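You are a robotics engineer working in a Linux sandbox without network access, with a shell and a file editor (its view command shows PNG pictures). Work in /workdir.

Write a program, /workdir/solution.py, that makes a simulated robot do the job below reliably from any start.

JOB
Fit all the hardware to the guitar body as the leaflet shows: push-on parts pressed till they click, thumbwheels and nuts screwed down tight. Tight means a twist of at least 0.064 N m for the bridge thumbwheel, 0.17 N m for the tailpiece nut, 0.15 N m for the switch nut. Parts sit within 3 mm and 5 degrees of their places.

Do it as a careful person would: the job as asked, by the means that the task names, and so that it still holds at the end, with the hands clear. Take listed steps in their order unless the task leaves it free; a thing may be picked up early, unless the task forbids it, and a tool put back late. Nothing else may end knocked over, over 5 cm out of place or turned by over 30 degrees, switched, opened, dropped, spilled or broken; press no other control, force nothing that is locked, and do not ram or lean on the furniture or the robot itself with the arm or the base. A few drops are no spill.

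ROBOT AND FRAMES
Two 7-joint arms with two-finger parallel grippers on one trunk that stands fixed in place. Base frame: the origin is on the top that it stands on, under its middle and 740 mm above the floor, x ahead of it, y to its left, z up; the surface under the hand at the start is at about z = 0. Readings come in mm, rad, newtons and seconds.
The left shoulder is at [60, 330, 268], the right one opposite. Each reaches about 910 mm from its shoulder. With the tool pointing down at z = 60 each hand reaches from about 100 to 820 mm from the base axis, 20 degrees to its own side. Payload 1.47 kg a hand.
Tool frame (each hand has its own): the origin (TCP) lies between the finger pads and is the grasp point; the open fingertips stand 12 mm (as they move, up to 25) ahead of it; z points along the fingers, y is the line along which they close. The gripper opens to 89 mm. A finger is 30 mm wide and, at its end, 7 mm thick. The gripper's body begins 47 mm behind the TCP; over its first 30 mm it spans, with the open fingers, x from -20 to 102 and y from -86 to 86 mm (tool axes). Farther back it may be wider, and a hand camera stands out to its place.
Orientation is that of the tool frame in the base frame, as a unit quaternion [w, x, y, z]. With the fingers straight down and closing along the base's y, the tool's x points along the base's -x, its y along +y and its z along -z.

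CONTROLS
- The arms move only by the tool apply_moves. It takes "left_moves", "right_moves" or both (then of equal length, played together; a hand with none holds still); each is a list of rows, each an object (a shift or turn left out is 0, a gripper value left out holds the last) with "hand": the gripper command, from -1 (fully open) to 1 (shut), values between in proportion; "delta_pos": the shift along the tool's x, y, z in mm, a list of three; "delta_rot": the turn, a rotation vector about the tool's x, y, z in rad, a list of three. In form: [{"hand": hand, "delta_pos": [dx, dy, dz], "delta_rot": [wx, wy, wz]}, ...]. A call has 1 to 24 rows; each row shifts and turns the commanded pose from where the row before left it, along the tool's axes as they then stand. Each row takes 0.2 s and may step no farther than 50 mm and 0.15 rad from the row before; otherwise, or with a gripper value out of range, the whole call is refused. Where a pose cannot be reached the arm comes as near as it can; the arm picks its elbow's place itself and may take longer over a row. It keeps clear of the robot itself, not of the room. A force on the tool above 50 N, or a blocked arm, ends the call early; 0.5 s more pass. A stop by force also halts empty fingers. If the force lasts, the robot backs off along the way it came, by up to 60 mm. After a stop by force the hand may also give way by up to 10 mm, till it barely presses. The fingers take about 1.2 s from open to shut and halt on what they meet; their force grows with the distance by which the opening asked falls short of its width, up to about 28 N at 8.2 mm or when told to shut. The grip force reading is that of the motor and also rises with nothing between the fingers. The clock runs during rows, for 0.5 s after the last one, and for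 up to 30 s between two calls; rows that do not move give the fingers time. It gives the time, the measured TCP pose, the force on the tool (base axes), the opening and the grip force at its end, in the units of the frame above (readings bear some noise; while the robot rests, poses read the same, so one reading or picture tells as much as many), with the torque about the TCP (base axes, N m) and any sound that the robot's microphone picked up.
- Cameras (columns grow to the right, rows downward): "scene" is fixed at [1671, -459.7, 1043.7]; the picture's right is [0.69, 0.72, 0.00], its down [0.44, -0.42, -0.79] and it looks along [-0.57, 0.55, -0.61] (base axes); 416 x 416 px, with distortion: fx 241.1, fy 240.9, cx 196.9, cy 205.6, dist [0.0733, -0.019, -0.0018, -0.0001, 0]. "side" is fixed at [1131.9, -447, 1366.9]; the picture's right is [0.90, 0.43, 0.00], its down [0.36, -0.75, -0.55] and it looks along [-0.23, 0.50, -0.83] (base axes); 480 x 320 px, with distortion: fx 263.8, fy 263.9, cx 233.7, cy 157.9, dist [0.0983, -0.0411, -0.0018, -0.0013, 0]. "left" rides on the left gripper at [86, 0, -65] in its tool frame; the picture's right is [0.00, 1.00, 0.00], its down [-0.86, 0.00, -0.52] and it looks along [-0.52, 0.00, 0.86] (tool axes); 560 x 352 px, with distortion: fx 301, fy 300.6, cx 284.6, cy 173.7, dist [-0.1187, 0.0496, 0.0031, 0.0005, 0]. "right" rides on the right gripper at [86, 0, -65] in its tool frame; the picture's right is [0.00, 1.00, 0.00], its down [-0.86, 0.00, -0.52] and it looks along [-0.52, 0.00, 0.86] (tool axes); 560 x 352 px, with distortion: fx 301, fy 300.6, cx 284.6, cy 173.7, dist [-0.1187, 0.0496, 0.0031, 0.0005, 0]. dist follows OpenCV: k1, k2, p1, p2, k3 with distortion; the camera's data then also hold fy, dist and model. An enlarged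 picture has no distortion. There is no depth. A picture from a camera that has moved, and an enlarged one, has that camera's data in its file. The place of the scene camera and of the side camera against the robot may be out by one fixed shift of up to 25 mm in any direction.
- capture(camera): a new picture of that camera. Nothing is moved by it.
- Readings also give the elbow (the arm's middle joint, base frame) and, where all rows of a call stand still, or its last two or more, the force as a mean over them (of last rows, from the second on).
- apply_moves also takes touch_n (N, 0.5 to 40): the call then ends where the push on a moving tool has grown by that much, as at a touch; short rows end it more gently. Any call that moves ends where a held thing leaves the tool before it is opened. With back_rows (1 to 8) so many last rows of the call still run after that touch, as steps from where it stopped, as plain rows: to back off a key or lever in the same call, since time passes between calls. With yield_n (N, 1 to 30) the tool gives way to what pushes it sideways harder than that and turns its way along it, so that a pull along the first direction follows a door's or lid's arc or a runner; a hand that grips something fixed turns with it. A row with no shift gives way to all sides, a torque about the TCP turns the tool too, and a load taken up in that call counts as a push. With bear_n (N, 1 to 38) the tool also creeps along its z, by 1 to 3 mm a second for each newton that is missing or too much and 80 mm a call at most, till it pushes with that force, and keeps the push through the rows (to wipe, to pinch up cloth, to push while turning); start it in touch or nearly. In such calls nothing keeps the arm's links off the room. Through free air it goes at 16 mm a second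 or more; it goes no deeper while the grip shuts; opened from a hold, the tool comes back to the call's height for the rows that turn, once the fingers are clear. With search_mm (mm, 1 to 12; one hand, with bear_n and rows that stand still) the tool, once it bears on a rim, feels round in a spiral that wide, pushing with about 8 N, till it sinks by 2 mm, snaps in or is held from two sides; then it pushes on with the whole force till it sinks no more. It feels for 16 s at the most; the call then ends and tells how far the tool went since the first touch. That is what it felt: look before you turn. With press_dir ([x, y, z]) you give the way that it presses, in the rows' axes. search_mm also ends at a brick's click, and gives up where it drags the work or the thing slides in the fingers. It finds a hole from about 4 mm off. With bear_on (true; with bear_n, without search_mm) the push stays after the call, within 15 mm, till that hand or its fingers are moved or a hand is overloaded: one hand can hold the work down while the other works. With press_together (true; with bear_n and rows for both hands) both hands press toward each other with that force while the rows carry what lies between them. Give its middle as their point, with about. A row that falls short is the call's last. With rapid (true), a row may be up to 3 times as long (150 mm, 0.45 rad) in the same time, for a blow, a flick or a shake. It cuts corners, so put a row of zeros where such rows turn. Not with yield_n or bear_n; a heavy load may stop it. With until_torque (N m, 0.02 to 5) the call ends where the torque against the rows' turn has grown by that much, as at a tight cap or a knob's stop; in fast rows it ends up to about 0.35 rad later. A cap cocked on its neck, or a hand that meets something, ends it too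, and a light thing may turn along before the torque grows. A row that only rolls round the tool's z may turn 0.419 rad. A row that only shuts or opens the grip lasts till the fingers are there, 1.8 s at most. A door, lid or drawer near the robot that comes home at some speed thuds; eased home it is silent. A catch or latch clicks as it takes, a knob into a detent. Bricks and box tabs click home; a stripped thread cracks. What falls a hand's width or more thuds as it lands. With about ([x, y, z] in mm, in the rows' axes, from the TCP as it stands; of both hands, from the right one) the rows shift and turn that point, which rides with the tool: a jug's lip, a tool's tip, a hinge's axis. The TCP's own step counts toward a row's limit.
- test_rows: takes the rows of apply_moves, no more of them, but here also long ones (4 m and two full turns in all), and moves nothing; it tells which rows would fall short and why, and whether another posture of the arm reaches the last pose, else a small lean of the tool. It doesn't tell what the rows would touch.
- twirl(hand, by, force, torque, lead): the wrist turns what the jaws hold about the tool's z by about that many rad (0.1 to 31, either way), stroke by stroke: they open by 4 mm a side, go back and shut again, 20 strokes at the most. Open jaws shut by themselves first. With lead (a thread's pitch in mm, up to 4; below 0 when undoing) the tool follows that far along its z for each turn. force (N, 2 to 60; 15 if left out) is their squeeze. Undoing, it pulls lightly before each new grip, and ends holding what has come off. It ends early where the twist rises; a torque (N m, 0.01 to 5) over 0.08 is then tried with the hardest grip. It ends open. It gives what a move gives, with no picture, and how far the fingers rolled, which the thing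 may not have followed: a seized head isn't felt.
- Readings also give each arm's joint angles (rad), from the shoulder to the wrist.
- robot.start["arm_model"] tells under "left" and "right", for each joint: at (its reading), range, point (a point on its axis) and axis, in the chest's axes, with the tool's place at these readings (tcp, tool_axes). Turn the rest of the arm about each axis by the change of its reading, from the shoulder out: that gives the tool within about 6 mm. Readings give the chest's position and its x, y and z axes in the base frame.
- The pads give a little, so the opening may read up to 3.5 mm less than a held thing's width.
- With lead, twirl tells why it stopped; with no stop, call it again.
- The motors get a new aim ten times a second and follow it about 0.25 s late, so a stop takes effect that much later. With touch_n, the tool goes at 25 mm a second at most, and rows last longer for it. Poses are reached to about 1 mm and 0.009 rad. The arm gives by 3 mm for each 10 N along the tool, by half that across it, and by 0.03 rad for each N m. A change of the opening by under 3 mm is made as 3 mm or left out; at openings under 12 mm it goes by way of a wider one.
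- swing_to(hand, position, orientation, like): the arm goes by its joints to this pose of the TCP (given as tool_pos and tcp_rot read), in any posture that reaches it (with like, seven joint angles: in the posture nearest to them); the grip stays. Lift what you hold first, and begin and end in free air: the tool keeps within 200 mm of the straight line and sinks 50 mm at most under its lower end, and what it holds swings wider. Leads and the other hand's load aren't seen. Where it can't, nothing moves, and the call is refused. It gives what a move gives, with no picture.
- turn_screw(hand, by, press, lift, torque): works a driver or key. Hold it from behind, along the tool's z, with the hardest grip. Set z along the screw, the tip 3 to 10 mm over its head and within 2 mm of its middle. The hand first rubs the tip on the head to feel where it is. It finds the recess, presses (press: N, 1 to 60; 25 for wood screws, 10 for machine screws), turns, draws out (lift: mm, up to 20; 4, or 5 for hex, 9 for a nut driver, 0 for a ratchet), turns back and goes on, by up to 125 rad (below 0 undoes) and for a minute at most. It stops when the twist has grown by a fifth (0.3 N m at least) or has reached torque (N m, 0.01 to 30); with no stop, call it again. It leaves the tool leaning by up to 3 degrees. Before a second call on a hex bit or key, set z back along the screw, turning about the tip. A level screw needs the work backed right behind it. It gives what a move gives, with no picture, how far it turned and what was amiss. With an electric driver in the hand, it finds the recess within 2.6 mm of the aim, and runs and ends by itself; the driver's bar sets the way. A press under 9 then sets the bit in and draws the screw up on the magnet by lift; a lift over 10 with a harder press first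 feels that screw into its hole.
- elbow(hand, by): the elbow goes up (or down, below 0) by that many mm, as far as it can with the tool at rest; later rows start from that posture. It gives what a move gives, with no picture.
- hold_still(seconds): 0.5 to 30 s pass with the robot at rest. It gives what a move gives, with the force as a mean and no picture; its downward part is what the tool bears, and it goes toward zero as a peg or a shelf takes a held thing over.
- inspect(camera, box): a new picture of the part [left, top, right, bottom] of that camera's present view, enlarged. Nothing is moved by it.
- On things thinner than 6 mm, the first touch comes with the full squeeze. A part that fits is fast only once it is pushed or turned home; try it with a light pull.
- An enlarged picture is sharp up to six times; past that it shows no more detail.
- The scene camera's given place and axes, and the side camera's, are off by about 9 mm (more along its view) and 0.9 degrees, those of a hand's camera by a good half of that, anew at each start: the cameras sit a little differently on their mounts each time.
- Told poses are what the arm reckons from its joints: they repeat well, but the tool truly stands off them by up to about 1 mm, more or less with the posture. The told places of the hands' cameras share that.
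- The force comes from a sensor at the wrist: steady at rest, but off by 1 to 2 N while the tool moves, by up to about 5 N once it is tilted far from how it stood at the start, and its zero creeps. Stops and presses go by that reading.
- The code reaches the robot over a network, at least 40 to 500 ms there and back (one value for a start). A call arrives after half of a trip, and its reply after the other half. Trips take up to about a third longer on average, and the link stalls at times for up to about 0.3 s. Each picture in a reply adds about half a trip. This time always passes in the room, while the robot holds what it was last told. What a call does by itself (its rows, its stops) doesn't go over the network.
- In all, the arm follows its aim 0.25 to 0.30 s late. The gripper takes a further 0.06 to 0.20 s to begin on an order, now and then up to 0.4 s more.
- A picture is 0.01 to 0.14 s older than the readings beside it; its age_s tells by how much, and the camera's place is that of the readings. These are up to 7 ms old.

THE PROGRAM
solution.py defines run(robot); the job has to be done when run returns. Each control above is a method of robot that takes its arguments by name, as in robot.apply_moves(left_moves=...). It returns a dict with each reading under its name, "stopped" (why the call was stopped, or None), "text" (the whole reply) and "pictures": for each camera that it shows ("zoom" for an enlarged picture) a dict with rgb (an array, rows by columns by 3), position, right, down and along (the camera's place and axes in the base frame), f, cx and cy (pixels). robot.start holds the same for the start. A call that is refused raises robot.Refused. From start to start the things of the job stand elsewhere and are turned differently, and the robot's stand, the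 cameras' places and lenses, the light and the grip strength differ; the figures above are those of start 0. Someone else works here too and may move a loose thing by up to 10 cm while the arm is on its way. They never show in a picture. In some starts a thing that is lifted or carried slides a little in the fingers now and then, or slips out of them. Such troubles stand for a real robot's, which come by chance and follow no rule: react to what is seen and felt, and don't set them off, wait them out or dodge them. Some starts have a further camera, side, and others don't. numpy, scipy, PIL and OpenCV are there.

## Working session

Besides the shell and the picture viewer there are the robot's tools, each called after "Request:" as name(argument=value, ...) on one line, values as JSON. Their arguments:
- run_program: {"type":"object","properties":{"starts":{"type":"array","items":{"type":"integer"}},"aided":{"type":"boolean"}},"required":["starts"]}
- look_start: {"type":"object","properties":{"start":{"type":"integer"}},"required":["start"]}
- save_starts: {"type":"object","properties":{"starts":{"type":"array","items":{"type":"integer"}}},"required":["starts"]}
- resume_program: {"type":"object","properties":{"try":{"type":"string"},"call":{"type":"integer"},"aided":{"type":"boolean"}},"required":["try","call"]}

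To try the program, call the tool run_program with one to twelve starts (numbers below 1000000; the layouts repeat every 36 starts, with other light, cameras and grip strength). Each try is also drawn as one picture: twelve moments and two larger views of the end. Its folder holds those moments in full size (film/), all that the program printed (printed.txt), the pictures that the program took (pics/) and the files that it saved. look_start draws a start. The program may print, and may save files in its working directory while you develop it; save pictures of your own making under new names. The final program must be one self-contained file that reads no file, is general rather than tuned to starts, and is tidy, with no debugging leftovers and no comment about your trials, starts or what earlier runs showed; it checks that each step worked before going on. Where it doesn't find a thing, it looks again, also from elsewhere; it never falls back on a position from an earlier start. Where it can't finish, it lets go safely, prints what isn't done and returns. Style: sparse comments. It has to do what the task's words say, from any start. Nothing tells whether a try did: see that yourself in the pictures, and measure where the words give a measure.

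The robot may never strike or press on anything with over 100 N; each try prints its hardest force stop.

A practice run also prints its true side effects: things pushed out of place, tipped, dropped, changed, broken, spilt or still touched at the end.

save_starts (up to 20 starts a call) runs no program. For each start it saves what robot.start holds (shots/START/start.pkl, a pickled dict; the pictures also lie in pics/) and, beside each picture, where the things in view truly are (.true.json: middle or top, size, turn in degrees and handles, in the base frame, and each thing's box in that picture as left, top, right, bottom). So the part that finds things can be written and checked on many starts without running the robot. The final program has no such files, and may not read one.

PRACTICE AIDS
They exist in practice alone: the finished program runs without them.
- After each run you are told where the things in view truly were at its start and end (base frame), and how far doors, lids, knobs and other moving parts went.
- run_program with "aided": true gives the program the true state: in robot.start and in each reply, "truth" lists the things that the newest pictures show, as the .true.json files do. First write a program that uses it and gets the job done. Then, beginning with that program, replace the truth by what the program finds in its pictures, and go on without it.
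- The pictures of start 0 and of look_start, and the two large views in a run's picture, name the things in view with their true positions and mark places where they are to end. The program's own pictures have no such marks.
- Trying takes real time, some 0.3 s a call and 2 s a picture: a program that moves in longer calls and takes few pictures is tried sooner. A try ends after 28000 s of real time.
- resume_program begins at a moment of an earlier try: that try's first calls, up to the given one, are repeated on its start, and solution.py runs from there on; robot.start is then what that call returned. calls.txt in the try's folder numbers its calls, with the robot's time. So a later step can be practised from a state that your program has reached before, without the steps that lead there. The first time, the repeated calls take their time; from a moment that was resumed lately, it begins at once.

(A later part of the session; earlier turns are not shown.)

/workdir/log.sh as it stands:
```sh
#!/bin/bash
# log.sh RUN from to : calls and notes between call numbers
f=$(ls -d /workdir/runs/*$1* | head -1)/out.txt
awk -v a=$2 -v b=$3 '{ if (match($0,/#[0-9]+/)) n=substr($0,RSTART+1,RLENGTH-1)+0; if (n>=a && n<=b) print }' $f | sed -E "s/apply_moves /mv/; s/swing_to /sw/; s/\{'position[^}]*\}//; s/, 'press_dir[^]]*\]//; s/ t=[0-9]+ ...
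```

Request:
run_program(starts=[114,118,119,123,125,126,127,128,129,133,134,142])

```text
start 114: the program ran to its end; ended at 1976 s after 868 calls; force stops 0; side effects: none; picture: runs/027_start114/film.png
truly, at the start (base frame, mm): guitar body middle [537.0, -84.0, 35.0], turned 87.0 degrees; saddle bridge middle [408.0, 229.0, 16.0], turned 180.0 degrees; tailpiece middle [438.0, 327.0, 15.0], turned 90.0 degrees; switch washer middle [520.0, 205.0, 19.0], turned 90.0 degrees; black pickup middle [613.0, -369.0, 22.0], turned 96.0 degrees; pickup ring middle [512.0, -369.0, 12.0], turned 87.0 degrees; cream pickup middle [613.0, -461.0, 22.0], turned 82.0 degrees; pickup ring middle [500.0, -500.0, 12.0], turned -64.0 degrees; bridge thumbwheel middle [520.0, 265.0, 12.0], turned 90.0 degrees; tailpiece nut middle [464.0, 205.0, 16.0], turned 90.0 degrees; bridge thumbwheel middle [520.0, 323.0, 12.0], turned 90.0 degrees; tailpiece nut middle [468.0, 281.0, 16.0], turned 92.0 degrees; volume knob middle [622.0, 204.0, 17.0], turned -141.0 degrees; volume knob middle [638.0, 416.0, 9.0], turned 24.0 degrees; tone knob middle [619.0, 278.0, 17.0], turned -81.0 degrees; tone knob middle [575.0, 205.0, 17.0], turned 90.0 degrees
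truly, at the end (base frame, mm): guitar body middle [536.0, -84.0, 35.0], turned 87.0 degrees; saddle bridge middle [531.0, -160.0, 59.0], turned -93.0 degrees; tailpiece middle [529.0, -208.0, 49.0], turned -93.0 degrees; switch washer middle [453.0, 48.0, 43.0], turned 161.0 degrees; black pickup middle [539.0, -17.0, 40.0], turned 87.0 degrees; pickup ring middle [534.0, -110.0, 46.0], turned 87.0 degrees; cream pickup middle [534.0, -110.0, 40.0], turned 87.0 degrees; pickup ring middle [539.0, -16.0, 46.0], turned -93.0 degrees; bridge thumbwheel middle [568.0, -162.0, 47.0], turned 60.0 degrees; tailpiece nut middle [569.0, -210.0, 63.0], turned 20.0 degrees; bridge thumbwheel middle [494.0, -158.0, 47.0], turned 45.0 degrees; tailpiece nut middle [487.0, -205.0, 63.0], turned 33.0 degrees; volume knob middle [653.0, -162.0, 55.0], turned -117.0 degrees; volume knob middle [617.0, -188.0, 55.0], turned -99.0 degrees; tone knob middle [649.0, -222.0, 55.0], turned -147.0 degrees; tone knob middle [608.0, -246.0, 55.0], turned 94.0 degrees
All the hardware is fitted.

start 118: the program ran to its end; ended at 1789 s after 894 calls; force stops 0; side effects: none; picture: runs/027_start118/film.png
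truly, at the start (base frame, mm): guitar body middle [523.0, -61.0, 35.0], turned 91.0 degrees; saddle bridge middle [365.0, 215.0, 13.0], turned 34.0 degrees; tailpiece middle [438.0, 327.0, 15.0], turned 90.0 degrees; switch washer middle [520.0, 205.0, 19.0], turned 90.0 degrees; black pickup middle [634.0, -337.0, 22.0], turned 165.0 degrees; pickup ring middle [520.0, -360.0, 12.0], turned -172.0 degrees; cream pickup middle [613.0, -461.0, 22.0], turned 82.0 degrees; pickup ring middle [512.0, -461.0, 12.0], turned 92.0 degrees; bridge thumbwheel middle [520.0, 265.0, 12.0], turned 90.0 degrees; tailpiece nut middle [464.0, 205.0, 16.0], turned 90.0 degrees; bridge thumbwheel middle [520.0, 323.0, 12.0], turned 90.0 degrees; tailpiece nut middle [464.0, 261.0, 16.0], turned 90.0 degrees; volume knob middle [515.0, 410.0, 9.0], turned -130.0 degrees; volume knob middle [419.0, 384.0, 9.0], turned 16.0 degrees; tone knob middle [595.0, 243.0, 17.0], turned -157.0 degrees; tone knob middle [590.0, 423.0, 9.0], turned -142.0 degrees
truly, at the end (base frame, mm): guitar body middle [523.0, -61.0, 35.0], turned 91.0 degrees; saddle bridge middle [523.0, -137.0, 59.0], turned -89.0 degrees; tailpiece middle [524.0, -184.0, 49.0], turned -89.0 degrees; switch washer middle [429.0, 65.0, 43.0], turned 135.0 degrees; black pickup middle [520.0, 8.0, 40.0], turned 91.0 degrees; pickup ring middle [522.0, -86.0, 46.0], turned -89.0 degrees; cream pickup middle [522.0, -87.0, 40.0], turned 91.0 degrees; pickup ring middle [520.0, 8.0, 46.0], turned 91.0 degrees; bridge thumbwheel middle [560.0, -136.0, 47.0], turned 57.0 degrees; tailpiece nut middle [483.0, -185.0, 63.0], turned 42.0 degrees; bridge thumbwheel middle [486.0, -137.0, 47.0], turned 56.0 degrees; tailpiece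 nut middle [565.0, -184.0, 63.0], turned 87.0 degrees; volume knob middle [645.0, -130.0, 55.0], turned 97.0 degrees; volume knob middle [611.0, -159.0, 55.0], turned -132.0 degrees; tone knob middle [607.0, -217.0, 55.0], turned -154.0 degrees; tone knob middle [645.0, -190.0, 55.0], turned 70.0 degrees
All the hardware is fitted.

start 119: the program ran to its end; ended at 1981 s after 891 calls; force stops 0; side effects: none; picture: runs/027_start119/film.png
truly, at the start (base frame, mm): guitar body middle [522.0, -67.0, 35.0], turned 90.0 degrees; saddle bridge middle [381.0, 222.0, 16.0], turned 27.0 degrees; tailpiece middle [425.0, 334.0, 15.0], turned 113.0 degrees; switch washer middle [520.0, 205.0, 19.0], turned 90.0 degrees; black pickup middle [617.0, -345.0, 22.0], turned 137.0 degrees; pickup ring middle [512.0, -369.0, 12.0], turned 87.0 degrees; cream pickup middle [613.0, -461.0, 22.0], turned 82.0 degrees; pickup ring middle [512.0, -461.0, 12.0], turned 92.0 degrees; bridge thumbwheel middle [520.0, 265.0, 12.0], turned 90.0 degrees; tailpiece nut middle [464.0, 205.0, 16.0], turned 90.0 degrees; bridge thumbwheel middle [520.0, 323.0, 12.0], turned 90.0 degrees; tailpiece nut middle [464.0, 261.0, 16.0], turned 90.0 degrees; volume knob middle [630.0, 205.0, 17.0], turned 90.0 degrees; volume knob middle [559.0, 392.0, 9.0], turned 25.0 degrees; tone knob middle [630.0, 265.0, 17.0], turned 90.0 degrees; tone knob middle [575.0, 205.0, 17.0], turned 90.0 degrees
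truly, at the end (base frame, mm): guitar body middle [521.0, -67.0, 35.0], turned 90.0 degrees; saddle bridge middle [519.0, -143.0, 59.0], turned 90.0 degrees; tailpiece middle [519.0, -191.0, 49.0], turned -90.0 degrees; switch washer middle [431.0, 62.0, 43.0], turned 133.0 degrees; black pickup middle [520.0, 1.0, 40.0], turned 89.0 degrees; pickup ring middle [520.0, -93.0, 46.0], turned 89.0 degrees; cream pickup middle [520.0, -93.0, 40.0], turned 90.0 degrees; pickup ring middle [520.0, 1.0, 46.0], turned 90.0 degrees; bridge thumbwheel middle [557.0, -143.0, 47.0], turned 54.0 degrees; tailpiece nut middle [479.0, -191.0, 63.0], turned 38.0 degrees; bridge thumbwheel middle [483.0, -143.0, 47.0], turned 111.0 degrees; volume knob middle [642.0, -140.0, 55.0], turned 29.0 degrees; volume knob middle [607.0, -167.0, 55.0], turned 40.0 degrees; tone knob middle [641.0, -200.0, 55.0], turned 45.0 degrees; tone knob middle [601.0, -225.0, 55.0], turned 29.0 degrees; switch nut middle [431.0, 61.0, 48.0], turned 75.0 degrees
Trying again: the right hand was stopped on its way (stopped in row 3 (right hand): the held thing left the tool; the commanded pose is now the measured one).
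Trying again: the right hand was stopped on its way (stopped in row 3 (right hand): the held thing left the tool; the commanded pose is now the measured one).
All the hardware is fitted.

start 123: the program ran to its end; ended at 1917 s after 878 calls; force stops 0; side effects: none; picture: runs/027_start123/film.png
truly, at the start (base frame, mm): guitar body middle [508.0, -72.0, 35.0], turned 85.0 degrees; saddle bridge middle [382.0, 255.0, 16.0], turned -158.0 degrees; tailpiece middle [424.0, 324.0, 15.0], turned -86.0 degrees; switch washer middle [520.0, 205.0, 19.0], turned 90.0 degrees; black pickup middle [655.0, -361.0, 22.0], turned -126.0 degrees; pickup ring middle [523.0, -366.0, 12.0], turned 87.0 degrees; cream pickup middle [624.0, -458.0, 22.0], turned 82.0 degrees; pickup ring middle [499.0, -466.0, 12.0], turned -130.0 degrees; bridge thumbwheel middle [529.0, 245.0, 12.0], turned 102.0 degrees; tailpiece nut middle [464.0, 205.0, 16.0], turned 90.0 degrees; bridge thumbwheel middle [519.0, 312.0, 12.0], turned -88.0 degrees; tailpiece nut middle [464.0, 261.0, 16.0], turned 90.0 degrees; volume knob middle [595.0, 358.0, 17.0], turned 16.0 degrees; volume knob middle [602.0, 305.0, 17.0], turned 113.0 degrees; tone knob middle [467.0, 419.0, 9.0], turned 121.0 degrees; tone knob middle [392.0, 414.0, 9.0], turned 99.0 degrees
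truly, at the end (base frame, mm): guitar body middle [507.0, -73.0, 35.0], turned 85.0 degrees; saddle bridge middle [500.0, -148.0, 59.0], turned 85.0 degrees; tailpiece middle [496.0, -196.0, 49.0], turned 86.0 degrees; switch washer middle [427.0, 63.0, 43.0], turned 129.0 degrees; black pickup middle [512.0, -5.0, 40.0], turned -95.0 degrees; pickup ring middle [504.0, -98.0, 46.0], turned 85.0 degrees; cream pickup middle [504.0, -99.0, 40.0], turned 85.0 degrees; pickup ring middle [512.0, -4.0, 46.0], turned -95.0 degrees; bridge thumbwheel middle [536.0, -151.0, 47.0], turned 149.0 degrees; tailpiece nut middle [454.0, -192.0, 63.0], turned 38.0 degrees; bridge thumbwheel middle [463.0, -145.0, 47.0], turned -133.0 degrees; tailpiece nut middle [536.0, -199.0, 63.0], turned 31.0 degrees; volume knob middle [584.0, -179.0, 55.0], turned -53.0 degrees; volume knob middle [621.0, -154.0, 55.0], turned 74.0 degrees; tone knob middle [615.0, -214.0, 55.0], turned -23.0 degrees; tone knob middle [574.0, -237.0, 55.0], turned -61.0 degrees
Trying again: the left hand was stopped on its way (stopped in row 14 (left hand): the arm was blocked; the commanded pose is now the measured one).
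All the hardware is fitted.

start 125: the program ran to its end; ended at 1946 s after 989 calls; force stops 0; side effects: none; picture: runs/027_start125/film.png
truly, at the start (base frame, mm): guitar body middle [525.0, -71.0, 35.0], turned 95.0 degrees; saddle bridge middle [384.0, 242.0, 16.0], turned 152.0 degrees; tailpiece middle [438.0, 327.0, 15.0], turned 90.0 degrees; switch washer middle [520.0, 205.0, 19.0], turned 90.0 degrees; black pickup middle [631.0, -354.0, 22.0], turned 62.0 degrees; pickup ring middle [516.0, -371.0, 12.0], turned 87.0 degrees; cream pickup middle [617.0, -464.0, 22.0], turned 82.0 degrees; pickup ring middle [498.0, -466.0, 12.0], turned -157.0 degrees; bridge thumbwheel middle [520.0, 265.0, 12.0], turned 90.0 degrees; tailpiece nut middle [464.0, 205.0, 16.0], turned 90.0 degrees; bridge thumbwheel middle [520.0, 323.0, 12.0], turned 90.0 degrees; tailpiece nut middle [475.0, 290.0, 16.0], turned 10.0 degrees; volume knob middle [518.0, 417.0, 9.0], turned 157.0 degrees; volume knob middle [407.0, 410.0, 9.0], turned -132.0 degrees; tone knob middle [630.0, 265.0, 17.0], turned 90.0 degrees; tone knob middle [575.0, 205.0, 17.0], turned 90.0 degrees
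truly, at the end (base frame, mm): guitar body middle [524.0, -71.0, 35.0], turned 95.0 degrees; saddle bridge middle [530.0, -146.0, 59.0], turned 95.0 degrees; tailpiece middle [534.0, -194.0, 49.0], turned -84.0 degrees; switch washer middle [421.0, 49.0, 43.0], turned 124.0 degrees; black pickup middle [517.0, -3.0, 40.0], turned 95.0 degrees; pickup ring middle [526.0, -96.0, 46.0], turned 95.0 degrees; cream pickup middle [526.0, -96.0, 40.0], turned 95.0 degrees; pickup ring middle [517.0, -3.0, 46.0], turned -85.0 degrees; bridge thumbwheel middle [567.0, -143.0, 47.0], turned 56.0 degrees; tailpiece nut middle [494.0, -198.0, 63.0], turned 20.0 degrees; bridge thumbwheel middle [493.0, -149.0, 47.0], turned 43.0 degrees; tailpiece nut middle [576.0, -190.0, 63.0], turned -44.0 degrees; volume knob middle [619.0, -162.0, 55.0], turned 137.0 degrees; volume knob middle [651.0, -131.0, 55.0], turned -141.0 degrees; tone knob middle [656.0, -191.0, 55.0], turned 56.0 degrees; tone knob middle [619.0, -220.0, 55.0], turned 106.0 degrees
Trying again: the switch tip is not on its place.
Trying again: the orange knob was not gripped.
All the hardware is fitted.

start 126: the program ran to its end; ended at 1846 s after 867 calls; force stops 0; side effects: none; picture: runs/027_start126/film.png
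truly, at the start (base frame, mm): guitar body middle [528.0, -68.0, 35.0], turned 89.0 degrees; saddle bridge middle [354.0, 218.0, 8.0], turned -176.0 degrees; tailpiece middle [439.0, 340.0, 15.0], turned 90.0 degrees; switch washer middle [520.0, 205.0, 19.0], turned 90.0 degrees; black pickup middle [662.0, -333.0, 21.0], turned -102.0 degrees; pickup ring middle [511.0, -362.0, 12.0], turned 88.0 degrees; cream pickup middle [614.0, -451.0, 22.0], turned 83.0 degrees; pickup ring middle [503.0, -499.0, 12.0], turned -160.0 degrees; bridge thumbwheel middle [520.0, 265.0, 12.0], turned 90.0 degrees; tailpiece nut middle [464.0, 205.0, 16.0], turned 90.0 degrees; bridge thumbwheel middle [520.0, 323.0, 12.0], turned 90.0 degrees; tailpiece nut middle [419.0, 276.0, 16.0], turned -1.0 degrees; volume knob middle [630.0, 205.0, 17.0], turned 90.0 degrees; volume knob middle [612.0, 422.0, 9.0], turned 137.0 degrees; tone knob middle [613.0, 276.0, 17.0], turned -71.0 degrees; tone knob middle [575.0, 205.0, 17.0], turned 90.0 degrees
truly, at the end (base frame, mm): guitar body middle [523.0, -63.0, 35.0], turned 89.0 degrees; saddle bridge middle [520.0, -139.0, 59.0], turned -92.0 degrees; tailpiece middle [519.0, -187.0, 49.0], turned -91.0 degrees; switch washer middle [435.0, 68.0, 43.0], turned 130.0 degrees; black pickup middle [524.0, 5.0, 40.0], turned -91.0 degrees; pickup ring middle [522.0, -88.0, 46.0], turned 89.0 degrees; cream pickup middle [522.0, -88.0, 40.0], turned 89.0 degrees; pickup ring middle [524.0, 6.0, 46.0], turned -91.0 degrees; bridge thumbwheel middle [557.0, -139.0, 47.0], turned 51.0 degrees; tailpiece nut middle [478.0, -185.0, 63.0], turned 37.0 degrees; bridge thumbwheel middle [483.0, -137.0, 47.0], turned 50.0 degrees; tailpiece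 nut middle [560.0, -187.0, 63.0], turned -68.0 degrees; volume knob middle [642.0, -137.0, 55.0], turned 29.0 degrees; volume knob middle [607.0, -164.0, 55.0], turned -1.0 degrees; tone knob middle [640.0, -197.0, 55.0], turned -119.0 degrees; tone knob middle [600.0, -222.0, 55.0], turned 87.0 degrees
All the hardware is fitted.

start 127: the program ran to its end; ended at 2525 s after 1468 calls; force stops 0; side effects: none; picture: runs/027_start127/film.png
truly, at the start (base frame, mm): guitar body middle [544.0, 44.0, 35.0], turned 90.0 degrees; saddle bridge middle [358.0, 381.0, 13.0], turned 105.0 degrees; tailpiece middle [438.0, 427.0, 15.0], turned 90.0 degrees; switch washer middle [520.0, 305.0, 19.0], turned 90.0 degrees; black pickup middle [628.0, -245.0, 22.0], turned 134.0 degrees; pickup ring middle [528.0, -242.0, 12.0], turned -82.0 degrees; cream pickup middle [621.0, -366.0, 22.0], turned 84.0 degrees; pickup ring middle [496.0, -370.0, 12.0], turned 165.0 degrees; bridge thumbwheel middle [520.0, 365.0, 12.0], turned 90.0 degrees; tailpiece nut middle [430.0, 316.0, 16.0], turned 141.0 degrees; bridge thumbwheel middle [520.0, 423.0, 12.0], turned 90.0 degrees; tailpiece nut middle [464.0, 361.0, 16.0], turned 90.0 degrees; volume knob middle [630.0, 305.0, 17.0], turned 90.0 degrees; volume knob middle [458.0, 522.0, 9.0], turned -64.0 degrees; tone knob middle [630.0, 365.0, 17.0], turned 90.0 degrees; tone knob middle [582.0, 491.0, 9.0], turned 125.0 degrees
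truly, at the end (base frame, mm): guitar body middle [544.0, 44.0, 35.0], turned 90.0 degrees; saddle bridge middle [543.0, -32.0, 59.0], turned 90.0 degrees; tailpiece middle [543.0, -79.0, 49.0], turned 90.0 degrees; switch washer middle [454.0, 174.0, 43.0], turned -42.0 degrees; black pickup middle [543.0, 112.0, 40.0], turned 90.0 degrees; pickup ring middle [543.0, 112.0, 46.0], turned -90.0 degrees; cream pickup middle [543.0, 18.0, 40.0], turned 90.0 degrees; pickup ring middle [543.0, 18.0, 46.0], turned 90.0 degrees; bridge thumbwheel middle [506.0, -31.0, 47.0], turned 35.0 degrees; tailpiece nut middle [502.0, -79.0, 63.0], turned 92.0 degrees; tailpiece nut middle [584.0, -80.0, 63.0], turned 39.0 degrees; volume knob middle [463.0, 35.0, 51.0], turned 60.0 degrees; volume knob middle [630.0, -56.0, 55.0], turned -49.0 degrees; tone knob middle [625.0, -114.0, 55.0], turned 47.0 degrees; tone knob middle [664.0, -88.0, 55.0], turned -25.0 degrees; switch nut middle [454.0, 173.0, 48.0], turned 161.0 degrees
Trying again: something is in the way of the fingers at the cream pickup.
Trying again: no grip on the orange knob suits its place.
Trying again: no grip on the orange knob suits its place.
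Trying again: no grip on the orange knob suits its place.
Trying again: no grip on the orange knob suits its place.
Trying again: no grip on the orange knob suits its place.
Trying again: no grip on the orange knob suits its place.
Trying again: no grip on the orange knob suits its place.
Trying again: no grip on the orange knob suits its place.
Trying again: no grip on the orange knob suits its place.
Stopping: the orange knob could not be fitted.
Not done: orange knob not fitted.

start 128: the program ran to its end; ended at 2054 s after 857 calls; force stops 0; side effects: none; picture: runs/027_start128/film.png
truly, at the start (base frame, mm): guitar body middle [517.0, 31.0, 35.0], turned 89.0 degrees; saddle bridge middle [363.0, 318.0, 13.0], turned 93.0 degrees; tailpiece middle [415.0, 406.0, 15.0], turned 98.0 degrees; switch washer middle [520.0, 305.0, 19.0], turned 90.0 degrees; black pickup middle [654.0, -234.0, 22.0], turned -107.0 degrees; pickup ring middle [515.0, -270.0, 12.0], turned 88.0 degrees; cream pickup middle [618.0, -361.0, 22.0], turned 83.0 degrees; pickup ring middle [499.0, -419.0, 11.0], turned 27.0 degrees; bridge thumbwheel middle [520.0, 365.0, 12.0], turned 90.0 degrees; tailpiece nut middle [464.0, 305.0, 16.0], turned 90.0 degrees; bridge thumbwheel middle [494.0, 427.0, 12.0], turned 82.0 degrees; tailpiece nut middle [464.0, 361.0, 16.0], turned 90.0 degrees; volume knob middle [608.0, 530.0, 9.0], turned 131.0 degrees; volume knob middle [630.0, 425.0, 17.0], turned 90.0 degrees; tone knob middle [562.0, 516.0, 9.0], turned -84.0 degrees; tone knob middle [414.0, 507.0, 9.0], turned 178.0 degrees
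truly, at the end (base frame, mm): guitar body middle [517.0, 33.0, 35.0], turned 88.0 degrees; saddle bridge middle [515.0, -44.0, 59.0], turned 88.0 degrees; tailpiece middle [512.0, -92.0, 48.0], turned 88.0 degrees; switch washer middle [429.0, 163.0, 43.0], turned 133.0 degrees; black pickup middle [518.0, 101.0, 40.0], turned -91.0 degrees; pickup ring middle [516.0, 7.0, 46.0], turned 88.0 degrees; cream pickup middle [515.0, 6.0, 40.0], turned 88.0 degrees; pickup ring middle [518.0, 101.0, 46.0], turned 88.0 degrees; bridge thumbwheel middle [477.0, -42.0, 47.0], turned 34.0 degrees; bridge thumbwheel middle [551.0, -44.0, 47.0], turned -8.0 degrees; tailpiece nut middle [554.0, -92.0, 63.0], turned 24.0 degrees; volume knob middle [636.0, -42.0, 55.0], turned 1.0 degrees; volume knob middle [601.0, -69.0, 55.0], turned 28.0 degrees; tone knob middle [634.0, -102.0, 55.0], turned 124.0 degrees; tone knob middle [594.0, -127.0, 55.0], turned 10.0 degrees; switch nut middle [430.0, 163.0, 48.0], turned 101.0 degrees
Trying again: the orange knob was not gripped.
All the hardware is fitted.

start 129: the program ran to its end; ended at 1459 s after 661 calls; force stops 0; side effects: none; picture: runs/027_start129/film.png
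truly, at the start (base frame, mm): guitar body middle [538.0, -65.0, 35.0], turned 90.0 degrees; saddle bridge middle [378.0, 188.0, 15.0], turned 111.0 degrees; tailpiece middle [438.0, 327.0, 15.0], turned 90.0 degrees; switch washer middle [520.0, 205.0, 19.0], turned 90.0 degrees; black pickup middle [613.0, -369.0, 22.0], turned 96.0 degrees; pickup ring middle [511.0, -345.0, 12.0], turned 126.0 degrees; cream pickup middle [613.0, -461.0, 22.0], turned 82.0 degrees; pickup ring middle [521.0, -500.0, 12.0], turned 154.0 degrees; bridge thumbwheel middle [520.0, 265.0, 12.0], turned 90.0 degrees; tailpiece nut middle [464.0, 205.0, 16.0], turned 90.0 degrees; bridge thumbwheel middle [520.0, 323.0, 12.0], turned 90.0 degrees; tailpiece nut middle [464.0, 261.0, 16.0], turned 90.0 degrees; volume knob middle [606.0, 202.0, 17.0], turned 60.0 degrees; volume knob middle [448.0, 423.0, 9.0], turned -9.0 degrees; tone knob middle [495.0, 417.0, 9.0], turned 84.0 degrees; tone knob middle [618.0, 412.0, 9.0], turned 14.0 degrees
truly, at the end (base frame, mm): guitar body middle [543.0, -65.0, 35.0], turned 92.0 degrees; saddle bridge middle [545.0, -140.0, 59.0], turned 92.0 degrees; tailpiece middle [545.0, -189.0, 49.0], turned -88.0 degrees; switch washer middle [520.0, 205.0, 19.0], turned 90.0 degrees; black pickup middle [540.0, 3.0, 40.0], turned 92.0 degrees; pickup ring middle [543.0, -91.0, 46.0], turned 91.0 degrees; cream pickup middle [543.0, -91.0, 40.0], turned 92.0 degrees; pickup ring middle [540.0, 3.0, 46.0], turned 92.0 degrees; bridge thumbwheel middle [581.0, -140.0, 47.0], turned 51.0 degrees; tailpiece nut middle [505.0, -190.0, 63.0], turned 107.0 degrees; bridge thumbwheel middle [507.0, -142.0, 47.0], turned 52.0 degrees; tailpiece nut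 middle [587.0, -188.0, 63.0], turned 86.0 degrees; volume knob middle [606.0, 202.0, 17.0], turned 60.0 degrees; pickguard middle [551.0, -187.0, 59.0], turned 89.0 degrees; pickup board middle [521.0, -415.0, 9.0], turned 90.0 degrees; fittings board middle [520.0, 265.0, 12.0], turned 90.0 degrees
Trying again: the right hand was stopped on its way (stopped in row 8 (right hand): the held thing left the tool; the commanded pose is now the measured one).
Trying again: the pickguard was not gripped.
Trying again: the pickguard was not gripped.
Trying again: the right hand was stopped on its way (stopped in row 2 (right hand): the held thing left the tool; the commanded pose is now the measured one).
Trying again: the pickguard was not gripped.
Trying again: the pickguard was not gripped.
Stopping: no loose pickguard is to be seen.
Not done: pickguard not fitted; switch washer not fitted; switch nut not fitted; switch tip not fitted; black knob not fitted; black knob not fitted; orange knob not fitted; orange knob not fitted.

start 133: the program ran to its end; ended at 1766 s after 822 calls; force stops 0; side effects: none; picture: runs/027_start133/film.png
truly, at the start (base frame, mm): guitar body middle [523.0, 40.0, 35.0], turned 90.0 degrees; saddle bridge middle [391.0, 325.0, 16.0], turned 16.0 degrees; tailpiece middle [438.0, 427.0, 15.0], turned 90.0 degrees; switch washer middle [520.0, 305.0, 19.0], turned 90.0 degrees; black pickup middle [613.0, -269.0, 22.0], turned 96.0 degrees; pickup ring middle [512.0, -269.0, 12.0], turned 87.0 degrees; cream pickup middle [613.0, -361.0, 22.0], turned 82.0 degrees; pickup ring middle [512.0, -361.0, 12.0], turned 92.0 degrees; bridge thumbwheel middle [503.0, 386.0, 12.0], turned 96.0 degrees; tailpiece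 nut middle [464.0, 305.0, 16.0], turned 90.0 degrees; bridge thumbwheel middle [520.0, 423.0, 12.0], turned 90.0 degrees; tailpiece nut middle [460.0, 389.0, 16.0], turned -65.0 degrees; volume knob middle [630.0, 305.0, 17.0], turned 90.0 degrees; tone knob middle [448.0, 479.0, 9.0], turned -105.0 degrees; tone knob middle [575.0, 305.0, 17.0], turned 90.0 degrees; switch nut middle [476.0, 527.0, 5.0], turned -95.0 degrees
truly, at the end (base frame, mm): guitar body middle [522.0, 40.0, 35.0], turned 90.0 degrees; saddle bridge middle [521.0, -36.0, 59.0], turned 89.0 degrees; tailpiece middle [521.0, -84.0, 49.0], turned 89.0 degrees; switch washer middle [432.0, 170.0, 43.0], turned 134.0 degrees; black pickup middle [522.0, 109.0, 40.0], turned 89.0 degrees; pickup ring middle [522.0, 109.0, 46.0], turned 90.0 degrees; cream pickup middle [521.0, 15.0, 40.0], turned 90.0 degrees; pickup ring middle [521.0, 15.0, 46.0], turned 90.0 degrees; bridge thumbwheel middle [484.0, -35.0, 47.0], turned 25.0 degrees; tailpiece nut middle [479.0, -83.0, 63.0], turned 38.0 degrees; tailpiece nut middle [561.0, -84.0, 63.0], turned -117.0 degrees; volume knob middle [643.0, -32.0, 55.0], turned 45.0 degrees; tone knob middle [602.0, -118.0, 55.0], turned 88.0 degrees; tone knob middle [641.0, -92.0, 55.0], turned 102.0 degrees; switch nut middle [432.0, 169.0, 48.0], turned 166.0 degrees; switch tip middle [432.0, 169.0, 70.0], turned 151.0 degrees
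Trying again: the left hand was stopped on its way (stopped in row 12 (left hand): the arm was blocked; the commanded pose is now the measured one).
All the hardware is fitted.

start 134: the program ran to its end; ended at 1920 s after 887 calls; force stops 1, the hardest at 120 N; side effects: none; picture: runs/027_start134/film.png
truly, at the start (base frame, mm): guitar body middle [529.0, -64.0, 35.0], turned 88.0 degrees; saddle bridge middle [377.0, 269.0, 15.0], turned 115.0 degrees; tailpiece middle [438.0, 327.0, 15.0], turned 90.0 degrees; switch washer middle [520.0, 205.0, 19.0], turned 90.0 degrees; black pickup middle [613.0, -369.0, 22.0], turned 96.0 degrees; pickup ring middle [512.0, -369.0, 12.0], turned 87.0 degrees; cream pickup middle [613.0, -461.0, 22.0], turned 82.0 degrees; pickup ring middle [512.0, -461.0, 12.0], turned 92.0 degrees; bridge thumbwheel middle [529.0, 276.0, 12.0], turned 104.0 degrees; tailpiece nut middle [464.0, 205.0, 16.0], turned 90.0 degrees; bridge thumbwheel middle [520.0, 323.0, 12.0], turned 90.0 degrees; tailpiece nut middle [464.0, 261.0, 16.0], turned 90.0 degrees; volume knob middle [586.0, 415.0, 9.0], turned 99.0 degrees; volume knob middle [630.0, 410.0, 9.0], turned 64.0 degrees; tone knob middle [600.0, 345.0, 17.0], turned 42.0 degrees; tone knob middle [523.0, 392.0, 9.0], turned -43.0 degrees
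truly, at the end (base frame, mm): guitar body middle [529.0, -64.0, 35.0], turned 88.0 degrees; saddle bridge middle [525.0, -141.0, 59.0], turned 88.0 degrees; tailpiece middle [523.0, -187.0, 49.0], turned -92.0 degrees; switch washer middle [442.0, 67.0, 43.0], turned 131.0 degrees; black pickup middle [530.0, 4.0, 40.0], turned 88.0 degrees; pickup ring middle [527.0, -90.0, 46.0], turned 88.0 degrees; cream pickup middle [527.0, -91.0, 40.0], turned 88.0 degrees; pickup ring middle [530.0, 4.0, 46.0], turned 88.0 degrees; bridge thumbwheel middle [562.0, -141.0, 47.0], turned 47.0 degrees; tailpiece nut middle [483.0, -187.0, 63.0], turned 37.0 degrees; bridge thumbwheel middle [488.0, -139.0, 47.0], turned 40.0 degrees; tailpiece nut middle [565.0, -189.0, 63.0], turned 38.0 degrees; volume knob middle [647.0, -140.0, 55.0], turned -55.0 degrees; volume knob middle [611.0, -167.0, 55.0], turned -89.0 degrees; tone knob middle [644.0, -200.0, 55.0], turned -111.0 degrees; tone knob middle [604.0, -224.0, 55.0], turned -31.0 degrees
Trying again: something is in the way of the fingers at the pickup ring.
All the hardware is fitted.

start 142: the program ran to its end; ended at 1724 s after 781 calls; force stops 0; side effects: none; picture: runs/027_start142/film.png
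truly, at the start (base frame, mm): guitar body middle [529.0, 44.0, 35.0], turned 90.0 degrees; saddle bridge middle [392.0, 327.0, 16.0], turned -71.0 degrees; tailpiece middle [438.0, 427.0, 15.0], turned 90.0 degrees; switch washer middle [520.0, 305.0, 19.0], turned 90.0 degrees; black pickup middle [618.0, -233.0, 22.0], turned -77.0 degrees; pickup ring middle [512.0, -269.0, 12.0], turned 87.0 degrees; cream pickup middle [613.0, -361.0, 22.0], turned 82.0 degrees; pickup ring middle [488.0, -387.0, 12.0], turned -136.0 degrees; bridge thumbwheel middle [518.0, 339.0, 12.0], turned 178.0 degrees; tailpiece nut middle [464.0, 305.0, 16.0], turned 90.0 degrees; bridge thumbwheel middle [520.0, 423.0, 12.0], turned 90.0 degrees; tailpiece nut middle [464.0, 361.0, 16.0], turned 90.0 degrees; volume knob middle [630.0, 305.0, 17.0], turned 90.0 degrees; volume knob middle [420.0, 483.0, 9.0], turned -14.0 degrees; tone knob middle [589.0, 507.0, 9.0], turned -117.0 degrees; tone knob middle [465.0, 523.0, 9.0], turned -20.0 degrees
truly, at the end (base frame, mm): guitar body middle [528.0, 45.0, 35.0], turned 90.0 degrees; saddle bridge middle [527.0, -31.0, 59.0], turned -91.0 degrees; tailpiece middle [527.0, -79.0, 49.0], turned 89.0 degrees; switch washer middle [437.0, 173.0, 43.0], turned 150.0 degrees; black pickup middle [527.0, 112.0, 40.0], turned -91.0 degrees; pickup ring middle [528.0, 113.0, 46.0], turned 89.0 degrees; cream pickup middle [528.0, 18.0, 40.0], turned 90.0 degrees; pickup ring middle [527.0, 19.0, 46.0], turned -90.0 degrees; bridge thumbwheel middle [490.0, -31.0, 47.0], turned -146.0 degrees; tailpiece nut middle [486.0, -79.0, 63.0], turned 115.0 degrees; bridge thumbwheel middle [564.0, -31.0, 47.0], turned 68.0 degrees; tailpiece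 nut middle [568.0, -79.0, 63.0], turned 38.0 degrees; volume knob middle [649.0, -28.0, 55.0], turned 46.0 degrees; volume knob middle [614.0, -55.0, 55.0], turned 73.0 degrees; tone knob middle [609.0, -113.0, 55.0], turned 106.0 degrees; tone knob middle [648.0, -88.0, 55.0], turned -156.0 degrees
All the hardware is fitted.
```

```bash
cd /workdir; grep -n "STOP" runs/027_start134/out.txt | grep -v touch | grep -v torque | cut -c1-260; grep -n "Trying" runs/027_start134/out.txt;  cat runs/027_start134/printed.txt | tail -5
```

```text
348:  #322 t=944 apply_moves l  p=[525.7, -140.0, 91.1] F=[0.1, 0.8, 3.8] Mz=0.01 w=0.0 g=21.9 e=429/0.3 STOP:row 3 the force on the tool passed its limit at 120 N (the readings are from after the stop) ['stops so far: 1, the hardest at 120 N']
498:  #448 t=1129 apply_moves r  p=[526.3, -91.4, 73.8] F=[1.0, 0.8, 1.4] Mz=0.03 w=42.0 g=0.1 e=520/0.2 STOP:row 6 the held thing left the tool ['stops so far: 1, the hardest at 120 N']
538:  #481 t=1175 apply_moves r  p=[528.9, 2.8, 74.1] F=[0.2, 0.4, 0.6] Mz=0.02 w=41.5 g=0.3 e=493/0.3 STOP:row 7 the held thing left the tool ['stops so far: 1, the hardest at 120 N']
457:Trying again: something is in the way of the fingers at the pickup ring.
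Trying again: something is in the way of the fingers at the pickup ring.
All the hardware is fitted.
```

```bash
cd /workdir; for r in runs/027_*; do echo $r; grep "STOP" $r/out.txt | grep -v "touch" | grep -v twirl | sed -E 's/ +/ /g' | cut -c1-230; done
```

```text
runs/027_start114
 #440 t=1145 apply_moves r p=[532.9, -111.2, 73.7] F=[1.8, -0.7, 1.8] Mz=-0.04 w=42.4 g=0.0 e=520/0.2 STOP:row 7 the held thing left the tool 
runs/027_start118
 #457 t=1059 apply_moves r p=[521.7, -87.3, 74.3] F=[1.6, 0.5, 2.9] Mz=-0.01 w=42.0 g=0.0 e=519/0.3 STOP:row 6 the held thing left the tool 
 #493 t=1105 apply_moves r p=[519.6, 7.0, 74.5] F=[0.9, 0.3, 0.4] Mz=0.01 w=42.0 g=0.2 e=495/0.3 STOP:row 2 the held thing left the tool 
runs/027_start119
 #350 t=999 apply_moves r p=[597.7, -429.1, 130.3] F=[0.0, 0.5, -0.4] Mz=0.03 w=15.6 g=1.6 e=524/0.0 STOP:row 3 the held thing left the tool 
 #363 t=1017 apply_moves r p=[619.0, -428.6, 129.5] F=[-0.5, 0.3, -0.3] Mz=0.02 w=0.0 g=8.3 e=514/0.0 STOP:row 3 the held thing left the tool 
 #462 t=1168 apply_moves r p=[520.5, -93.6, 74.0] F=[1.2, 1.1, 2.5] Mz=0.02 w=42.5 g=0.0 e=523/0.2 STOP:row 7 the held thing left the tool 
 #500 t=1226 apply_moves r p=[520.8, -0.6, 73.9] F=[-0.9, -0.2, 1.8] Mz=0.03 w=42.5 g=0.1 e=497/0.3 STOP:row 2 the held thing left the tool 
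runs/027_start123
 #424 t=1089 apply_moves r p=[501.1, -100.5, 73.9] F=[0.7, -0.2, 0.5] Mz=-0.01 w=42.8 g=0.1 e=530/0.2 STOP:row 7 the held thing left the tool 
 #458 t=1140 apply_moves r p=[511.6, -7.3, 73.9] F=[0.4, -1.1, 1.5] Mz=-0.01 w=42.5 g=0.2 e=502/0.3 STOP:row 9 the held thing left the tool 
 #601 t=1505 apply_moves l p=[423.5, 26.7, 131.5] F=[0.0, 0.1, 1.0] Mz=-0.03 w=11.9 g=28.0 e=484/-1.5 STOP:row 14 the arm was blocked ['the left forearm leant on something, up to 35 N', 'stops so far: 1']
runs/027_start125
 #430 t=1036 apply_moves r p=[523.5, -96.9, 73.9] F=[0.8, -0.7, 1.5] Mz=-0.04 w=42.4 g=0.1 e=521/0.2 STOP:row 7 the held thing left the tool 
 #464 t=1079 apply_moves r p=[515.3, -4.1, 74.2] F=[-0.2, -0.2, 0.4] Mz=0.0 w=42.0 g=0.0 e=498/0.4 STOP:row 3 the held thing left the tool 
runs/027_start126
 #409 t=1041 apply_moves r p=[525.5, -95.6, 74.0] F=[-0.5, 0.9, 2.2] Mz=0.0 w=42.3 g=0.1 e=521/0.2 STOP:row 7 the held thing left the tool ['heard: snap']
 #444 t=1091 apply_moves r p=[527.7, -1.2, 74.3] F=[0.8, 0.6, 2.3] Mz=0.0 w=39.1 g=0.1 e=491/0.4 STOP:row 3 the held thing left the tool 
runs/027_start127
 #373 t=952 apply_moves r p=[542.6, 19.3, 74.9] F=[0.1, -0.2, 0.4] Mz=0.0 w=41.6 g=0.0 e=481/0.1 STOP:row 2 the held thing left the tool 
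 #409 t=999 apply_moves r p=[542.6, 111.5, 73.7] F=[-0.6, -1.2, 2.4] Mz=-0.01 w=42.1 g=0.0 e=434/0.1 STOP:row 3 the held thing left the tool 
runs/027_start128
 #402 t=1123 apply_moves r p=[516.3, 4.9, 73.9] F=[-1.3, 0.9, 1.4] Mz=-0.04 w=42.0 g=0.0 e=499/0.2 STOP:row 2 the held thing left the tool 
 #405 t=1130 apply_moves r p=[516.7, 4.6, 74.0] F=[-1.2, -2.1, 2.5] Mz=0.03 w=42.8 g=2.1 e=499/0.2 STOP:row 5 the held thing left the tool 
 #441 t=1187 apply_moves r p=[518.8, 99.4, 73.5] F=[-0.8, 0.8, 1.5] Mz=0.0 w=42.0 g=0.0 e=454/0.3 STOP:row 3 the held thing left the tool 
runs/027_start129
 #456 t=1090 apply_moves r p=[534.0, -92.9, 74.1] F=[-0.2, -0.2, 1.1] Mz=0.01 w=41.5 g=0.5 e=517/0.1 STOP:row 9 the held thing left the tool 
 #489 t=1137 apply_moves r p=[534.9, 1.2, 73.7] F=[0.1, -0.3, 0.2] Mz=0.0 w=42.9 g=0.1 e=491/0.2 STOP:row 7 the held thing left the tool 
 #506 t=1163 apply_moves r p=[548.3, -129.0, 107.8] F=[0.3, 0.0, -0.2] Mz=0.02 w=4.9 g=1.3 e=533/0.2 STOP:row 8 the held thing left the tool 
 #539 t=1218 apply_moves r p=[542.5, -179.6, 91.7] F=[0.3, -0.3, 0.0] Mz=0.03 w=0.0 g=20.3 e=529/0.1 STOP:row 1 the held thing left the tool 
 #554 t=1240 apply_moves r p=[551.8, -174.5, 131.0] F=[0.0, 0.1, 0.2] Mz=0.02 w=21.2 g=1.4 e=537/0.1 STOP:row 2 the held thing left the tool 
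runs/027_start133
 #360 t=969 apply_moves r p=[521.1, 14.3, 74.4] F=[0.5, -0.5, -0.1] Mz=-0.02 w=41.9 g=0.0 e=492/0.2 STOP:row 3 the held thing left the tool 
 #394 t=1016 apply_moves r p=[522.4, 107.3, 73.9] F=[1.1, -0.7, 0.9] Mz=-0.03 w=42.5 g=0.0 e=450/0.2 STOP:row 3 the held thing left the tool 
 #536 t=1372 apply_moves l p=[419.1, 166.4, 120.9] F=[-0.4, 0.2, 0.2] Mz=0.02 w=12.1 g=27.6 e=394/-1.5 STOP:row 12 the arm was blocked ['the left forearm leant on something, up to 34 N', 'stops so far: 1']
runs/027_start134
 #322 t=944 apply_moves l p=[525.7, -140.0, 91.1] F=[0.1, 0.8, 3.8] Mz=0.01 w=0.0 g=21.9 e=429/0.3 STOP:row 3 the force on the tool passed its limit at 120 N (the readings are from after the stop) ['stops so far: 1, the hardest at
 #448 t=1129 apply_moves r p=[526.3, -91.4, 73.8] F=[1.0, 0.8, 1.4] Mz=0.03 w=42.0 g=0.1 e=520/0.2 STOP:row 6 the held thing left the tool ['stops so far: 1, the hardest at 120 N']
 #481 t=1175 apply_moves r p=[528.9, 2.8, 74.1] F=[0.2, 0.4, 0.6] Mz=0.02 w=41.5 g=0.3 e=493/0.3 STOP:row 7 the held thing left the tool ['stops so far: 1, the hardest at 120 N']
runs/027_start142
 #363 t=971 apply_moves r p=[526.2, 16.0, 73.8] F=[-0.2, -0.1, 1.1] Mz=-0.01 w=42.0 g=0.1 e=488/0.3 STOP:row 6 the held thing left the tool 
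```

```bash
cd /workdir; ./log.sh 027_start134 300 330; echo; ./log.sh 027_start134 436 456
```

```text
 #300 mvl p=[326.5,275.3,209.2] F=[0.3,0.9,2.1] w=23.5 
 #301 swl p=[375.6,268.9,165.1] F=[-0.4,0.8,1.9] w=23.5 
 #302 mvl p=[374.7,270.1,114.0] F=[0.2,1.1,1.5] w=23.5 
#303 identify bridge 0.75 [0.22] [377.14 269.44 15.04] tilt 0.16
#303 grip own 0.6 crowd 1.52 clash 0.0 strain 0.02 roll 0.69
 #304 mvl p=[374.8,270.1,113.7] F=[0.1,1.2,1.7] w=23.5 
 #305 mvl p=[354.6,259.1,113.9] F=[-0.1,0.7,2.2] w=23.5 
 #306 mvl p=[355.1,257.3,73.8] F=[0.1,0.9,1.8] w=23.5 
 #307 mvl T p=[354.4,259.7,31.9] F=[0.5,1.5,2.0] w=23.5 
 #308 mvl p=[354.5,259.7,31.9] F=[0.6,1.4,2.1] w=14.5 g=27.6 
 #309 mvl p=[354.6,259.8,118.8] F=[0.6,1.3,1.4] w=14.5 g=27.8 
 #310 mvl p=[503.3,-139.6,115.6] F=[0.2,1.1,0.6] w=14.5 g=28.2 
#312 held [ 0.18 0.21 -0.72] -0.0 0.73 [ 0.24 0.21 -0.79] -0.0 0.74
#312 guitar [528.25 -64.52 0.33] 88.1 support 0.9
 #313 mvl p=[504.1,-139.0,100.2] F=[0.1,0.8,0.9] w=14.5 g=28.0 
 #314 mvl p=[503.9,-139.8,94.1] F=[0.0,0.8,1.6] w=14.5 g=27.4 
 #315 mvl T p=[504.4,-139.7,80.0] F=[0.0,1.2,1.9] w=14.5 g=28.2 STOP:row 12 touch 
#315 probe [0. 0.] off [0.45 0.13] proud 0.9
 #316 mvl p=[504.2,-140.0,80.0] F=[0.0,0.8,1.6] w=21.2 
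 #317 mvl p=[504.1,-139.0,115.3] F=[0.1,0.8,1.1] w=21.2 
 #318 mvl p=[525.8,-141.3,115.8] F=[0.0,0.9,1.5] w=21.2 
 #319 mvl p=[525.6,-141.3,115.5] F=[0.0,1.0,1.3] w=0.0 g=21.5 
 #320 mvl p=[525.6,-140.4,96.6] F=[0.1,1.2,1.6] w=0.0 g=21.1 
 #321 mvl T p=[526.2,-140.9,91.3] F=[0.1,0.7,2.7] w=0.0 g=21.2 STOP:row 7 touch 
 #322 mvl p=[525.7,-140.0,91.1] F=[0.1,0.8,3.8] w=0.0 g=21.9 STOP:row 3 the force on the tool passed its limit at 120 N (the readings are from after the stop) 
 #323 mvl p=[525.6,-139.9,91.0] F=[-1.9,1.9,9.2] w=0.0 g=22.2 
 #324 mvl p=[525.6,-139.8,90.9] F=[0.2,0.0,9.9] w=0.0 g=22.1 
#324 pressed 9 heard False proud 0.8
 #325 mvl p=[525.6,-139.8,91.1] F=[-0.8,1.4,4.5] w=0.0 g=22.6 
 #326 mvl p=[526.2,-140.6,91.6] F=[-0.1,0.8,1.7] w=0.0 g=21.5 
 #327 mvl p=[526.0,-140.5,116.7] F=[0.0,0.7,1.9] w=0.0 g=20.9 
 #328 mvl p=[525.8,-140.5,116.3] F=[0.2,0.8,1.6] w=59.5 
#329 guitar [528.22 -64.47 0.29] 88.08 support 0.88
#329 check proud [ 0.05 -0.32 0.28] support 0.82 colour 1.0
#329 == cream pickup [-26. 0. 26.3]
#329 lead cream pickup [ 612.66 -460.06 10.57] 0.87
 #330 mvl p=[525.9,-140.5,164.2] F=[0.1,0.9,1.4] w=59.5 

 #436 mvr T p=[538.3,-90.5,67.7] F=[0.1,1.0,0.8] w=50.0 g=27.4 STOP:row 12 touch 
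#436 probe [0. 0.] off [0.04 0.05] proud -0.2
 #437 mvr p=[538.2,-90.5,67.6] F=[0.3,0.8,0.0] w=56.8 
 #438 mvr p=[537.8,-91.0,113.3] F=[0.3,0.5,-0.1] w=56.8 
 #439 mvr p=[527.0,-90.1,113.6] F=[0.6,0.7,0.1] w=56.8 
 #440 mvr p=[526.9,-90.2,113.5] F=[0.7,0.8,0.0] w=42.0 
 #441 mvr p=[526.4,-89.2,79.9] F=[0.6,0.9,0.1] w=42.0 
 #442 mvr T p=[527.0,-89.6,75.1] F=[0.3,0.8,1.0] w=42.0 STOP:row 7 touch 
 #443 mvr p=[526.8,-89.8,74.6] F=[0.0,0.7,11.9] w=42.8 g=2.1 
 #444 mvr p=[526.6,-90.5,73.2] F=[-1.6,-0.9,21.7] w=42.5 g=4.9 ['heard: snap','stops so far: 1,the hardest at 120 N']
 #445 mvr p=[526.6,-90.7,74.3] F=[-0.8,-0.1,24.2] w=38.5 g=6.8 
 #446 mvr p=[526.5,-90.8,74.2] F=[0.5,-0.9,24.3] w=38.5 g=5.8 
 #447 mvr p=[526.4,-90.9,74.2] F=[2.5,1.1,20.9] w=38.8 g=7.2 
#447 pressed 23 heard True proud 1.0
 #448 mvr p=[526.3,-91.4,73.8] F=[1.0,0.8,1.4] w=42.0 STOP:row 6 the held thing left the tool 
 #449 mvr p=[525.3,-91.7,114.4] F=[0.1,0.7,-0.2] w=42.0 
 #450 mvr p=[525.8,-91.6,113.9] F=[0.5,0.8,0.0] w=60.0 
#451 guitar [527.44 -63.55 -0.14] 88.01 support 0.84
#451 check proud [ 0.19 -0.06 -0.03] support 0.87 colour 1.0
#451 == pickup ring [68. 0. 41.9]
#451 lead pickup ring [ 511.31 -461.45 5.95] 0.85
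 #452 mvr p=[525.2,-91.5,165.6] F=[0.4,0.8,-0.1] w=60.0 
 #453 swr p=[462.0,-447.3,171.3] F=[0.3,0.7,0.2] w=60.0 
#454 above [(np.float64(0.98),([ 512.,-461.,11.])),(np.float64(0.36),([ 522.,-460.,11.])),(np.float64(0.22),([ 502.,-461.,11.]))]
#454 grip own 0.0 crowd 0.16 clash 0.0 strain 0.0 roll 0.32
 #455 mvr p=[462.1,-447.2,171.2] F=[0.3,0.7,0.2] w=60.0 
 #456 swr p=[512.6,-461.0,165.0] F=[0.4,0.8,0.0] w=60.0 
```

```bash
cd /workdir; for r in runs/0*; do [ -f $r/out.txt ] && awk -v r=$r '/== /{part=$0} /passed its limit/{print r, part; print "    ", prev; print "    ", $0} {prev=$0}' $r/out.txt | sed -E 's/ +/ /g; s/\(the readings.*//; s/apply_moves//; s/ Mz=[-0-9.]+//; s/ e=[-0-9./]+//; s/the force on the tool passed its limit//' | cut -c1-170; done | tail -70
```

```text
runs/021_start14 #839 == black knob [-158. -82. 44.6]
 #908 guitar [537.81 24.69 -0.39] 88.32 support 0.94
 #909 t=2005  r p=[446.0, 7.9, 70.7] F=[-0.7, 1.4, 2.0] w=22.8 g=27.9 STOP:row 1  at 50 N 
runs/022_start50 #212 == tailpiece nut [-124. -41. 55.5]
 #305 t=773  l p=[464.9, 248.9, 114.0] F=[-0.4, 0.5, 0.2] w=32.4 g=0.1 
 #306 t=774  l p=[466.1, 248.1, 64.4] F=[-0.4, 0.3, 0.0] w=35.7 g=0.1 STOP:row 2  at 78 N 
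runs/022_start58 #188 == tailpiece nut [-124. 41. 55.5]
 #249 t=482  r {'touch_n': 4} p=[448.6, -174.5, 70.5] F=[0.0, 0.1, 1.6] w=32.8 g=0.0 
 #250 t=483  r p=[449.2, -174.0, 71.2] F=[0.2, -0.2, 1.6] w=22.3 g=27.8 STOP:row 1  at 50 N 
runs/023_start101 #147 == switch washer [128. 90. 42.2]
 #207 t=441  l p=[451.0, 23.4, 66.3] F=[0.0, -0.4, 0.1] w=43.5 g=0.1 
 #208 t=442  l p=[452.2, 23.0, 69.6] F=[-0.1, 0.4, 3.8] w=19.5 g=0.6 STOP:row 1  at 50 N 
runs/023_start94 #196 == switch washer [128. 90. 42.2]
 #337 t=645  l p=[454.4, -88.7, 67.6] F=[0.4, -0.2, 0.6] w=44.6 g=0.1 
 #338 t=646  l p=[455.0, -88.8, 69.4] F=[0.2, -0.1, 2.3] w=0.0 g=14.5 STOP:row 1  at 50 N 
runs/024_start105 #135 == switch washer [128. 90. 42.2]
 #210 t=461  l p=[446.4, -79.9, 65.9] F=[1.1, -0.8, 3.4] w=44.1 g=0.1 
 #211 t=463  l p=[446.5, -80.0, 68.7] F=[0.7, -0.6, 3.2] w=0.0 g=16.9 STOP:row 1  at 50 N 
runs/024_start95 #137 == switch washer [128. 90. 42.2]
 #290 t=611  l {'touch_n': 4} p=[444.7, -123.6, 65.9] F=[-1.5, 0.6, 2.9] w=44.8 g=1.1 
 #291 t=612  l p=[444.5, -123.8, 68.5] F=[-0.6, -0.4, 1.2] w=0.0 g=22.3 STOP:row 1  at 50 N 
runs/027_start134 #295 == bridge [-76. 0. 51.2]
 #321 t=943  l {'touch_n': 4} p=[526.2, -140.9, 91.3] F=[0.1, 0.7, 2.7] w=0.0 g=21.2 STOP:row 7 touch 
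 #322 t=944  l p=[525.7, -140.0, 91.1] F=[0.1, 0.8, 3.8] w=0.0 g=21.9 STOP:row 3  at 120 N 
```

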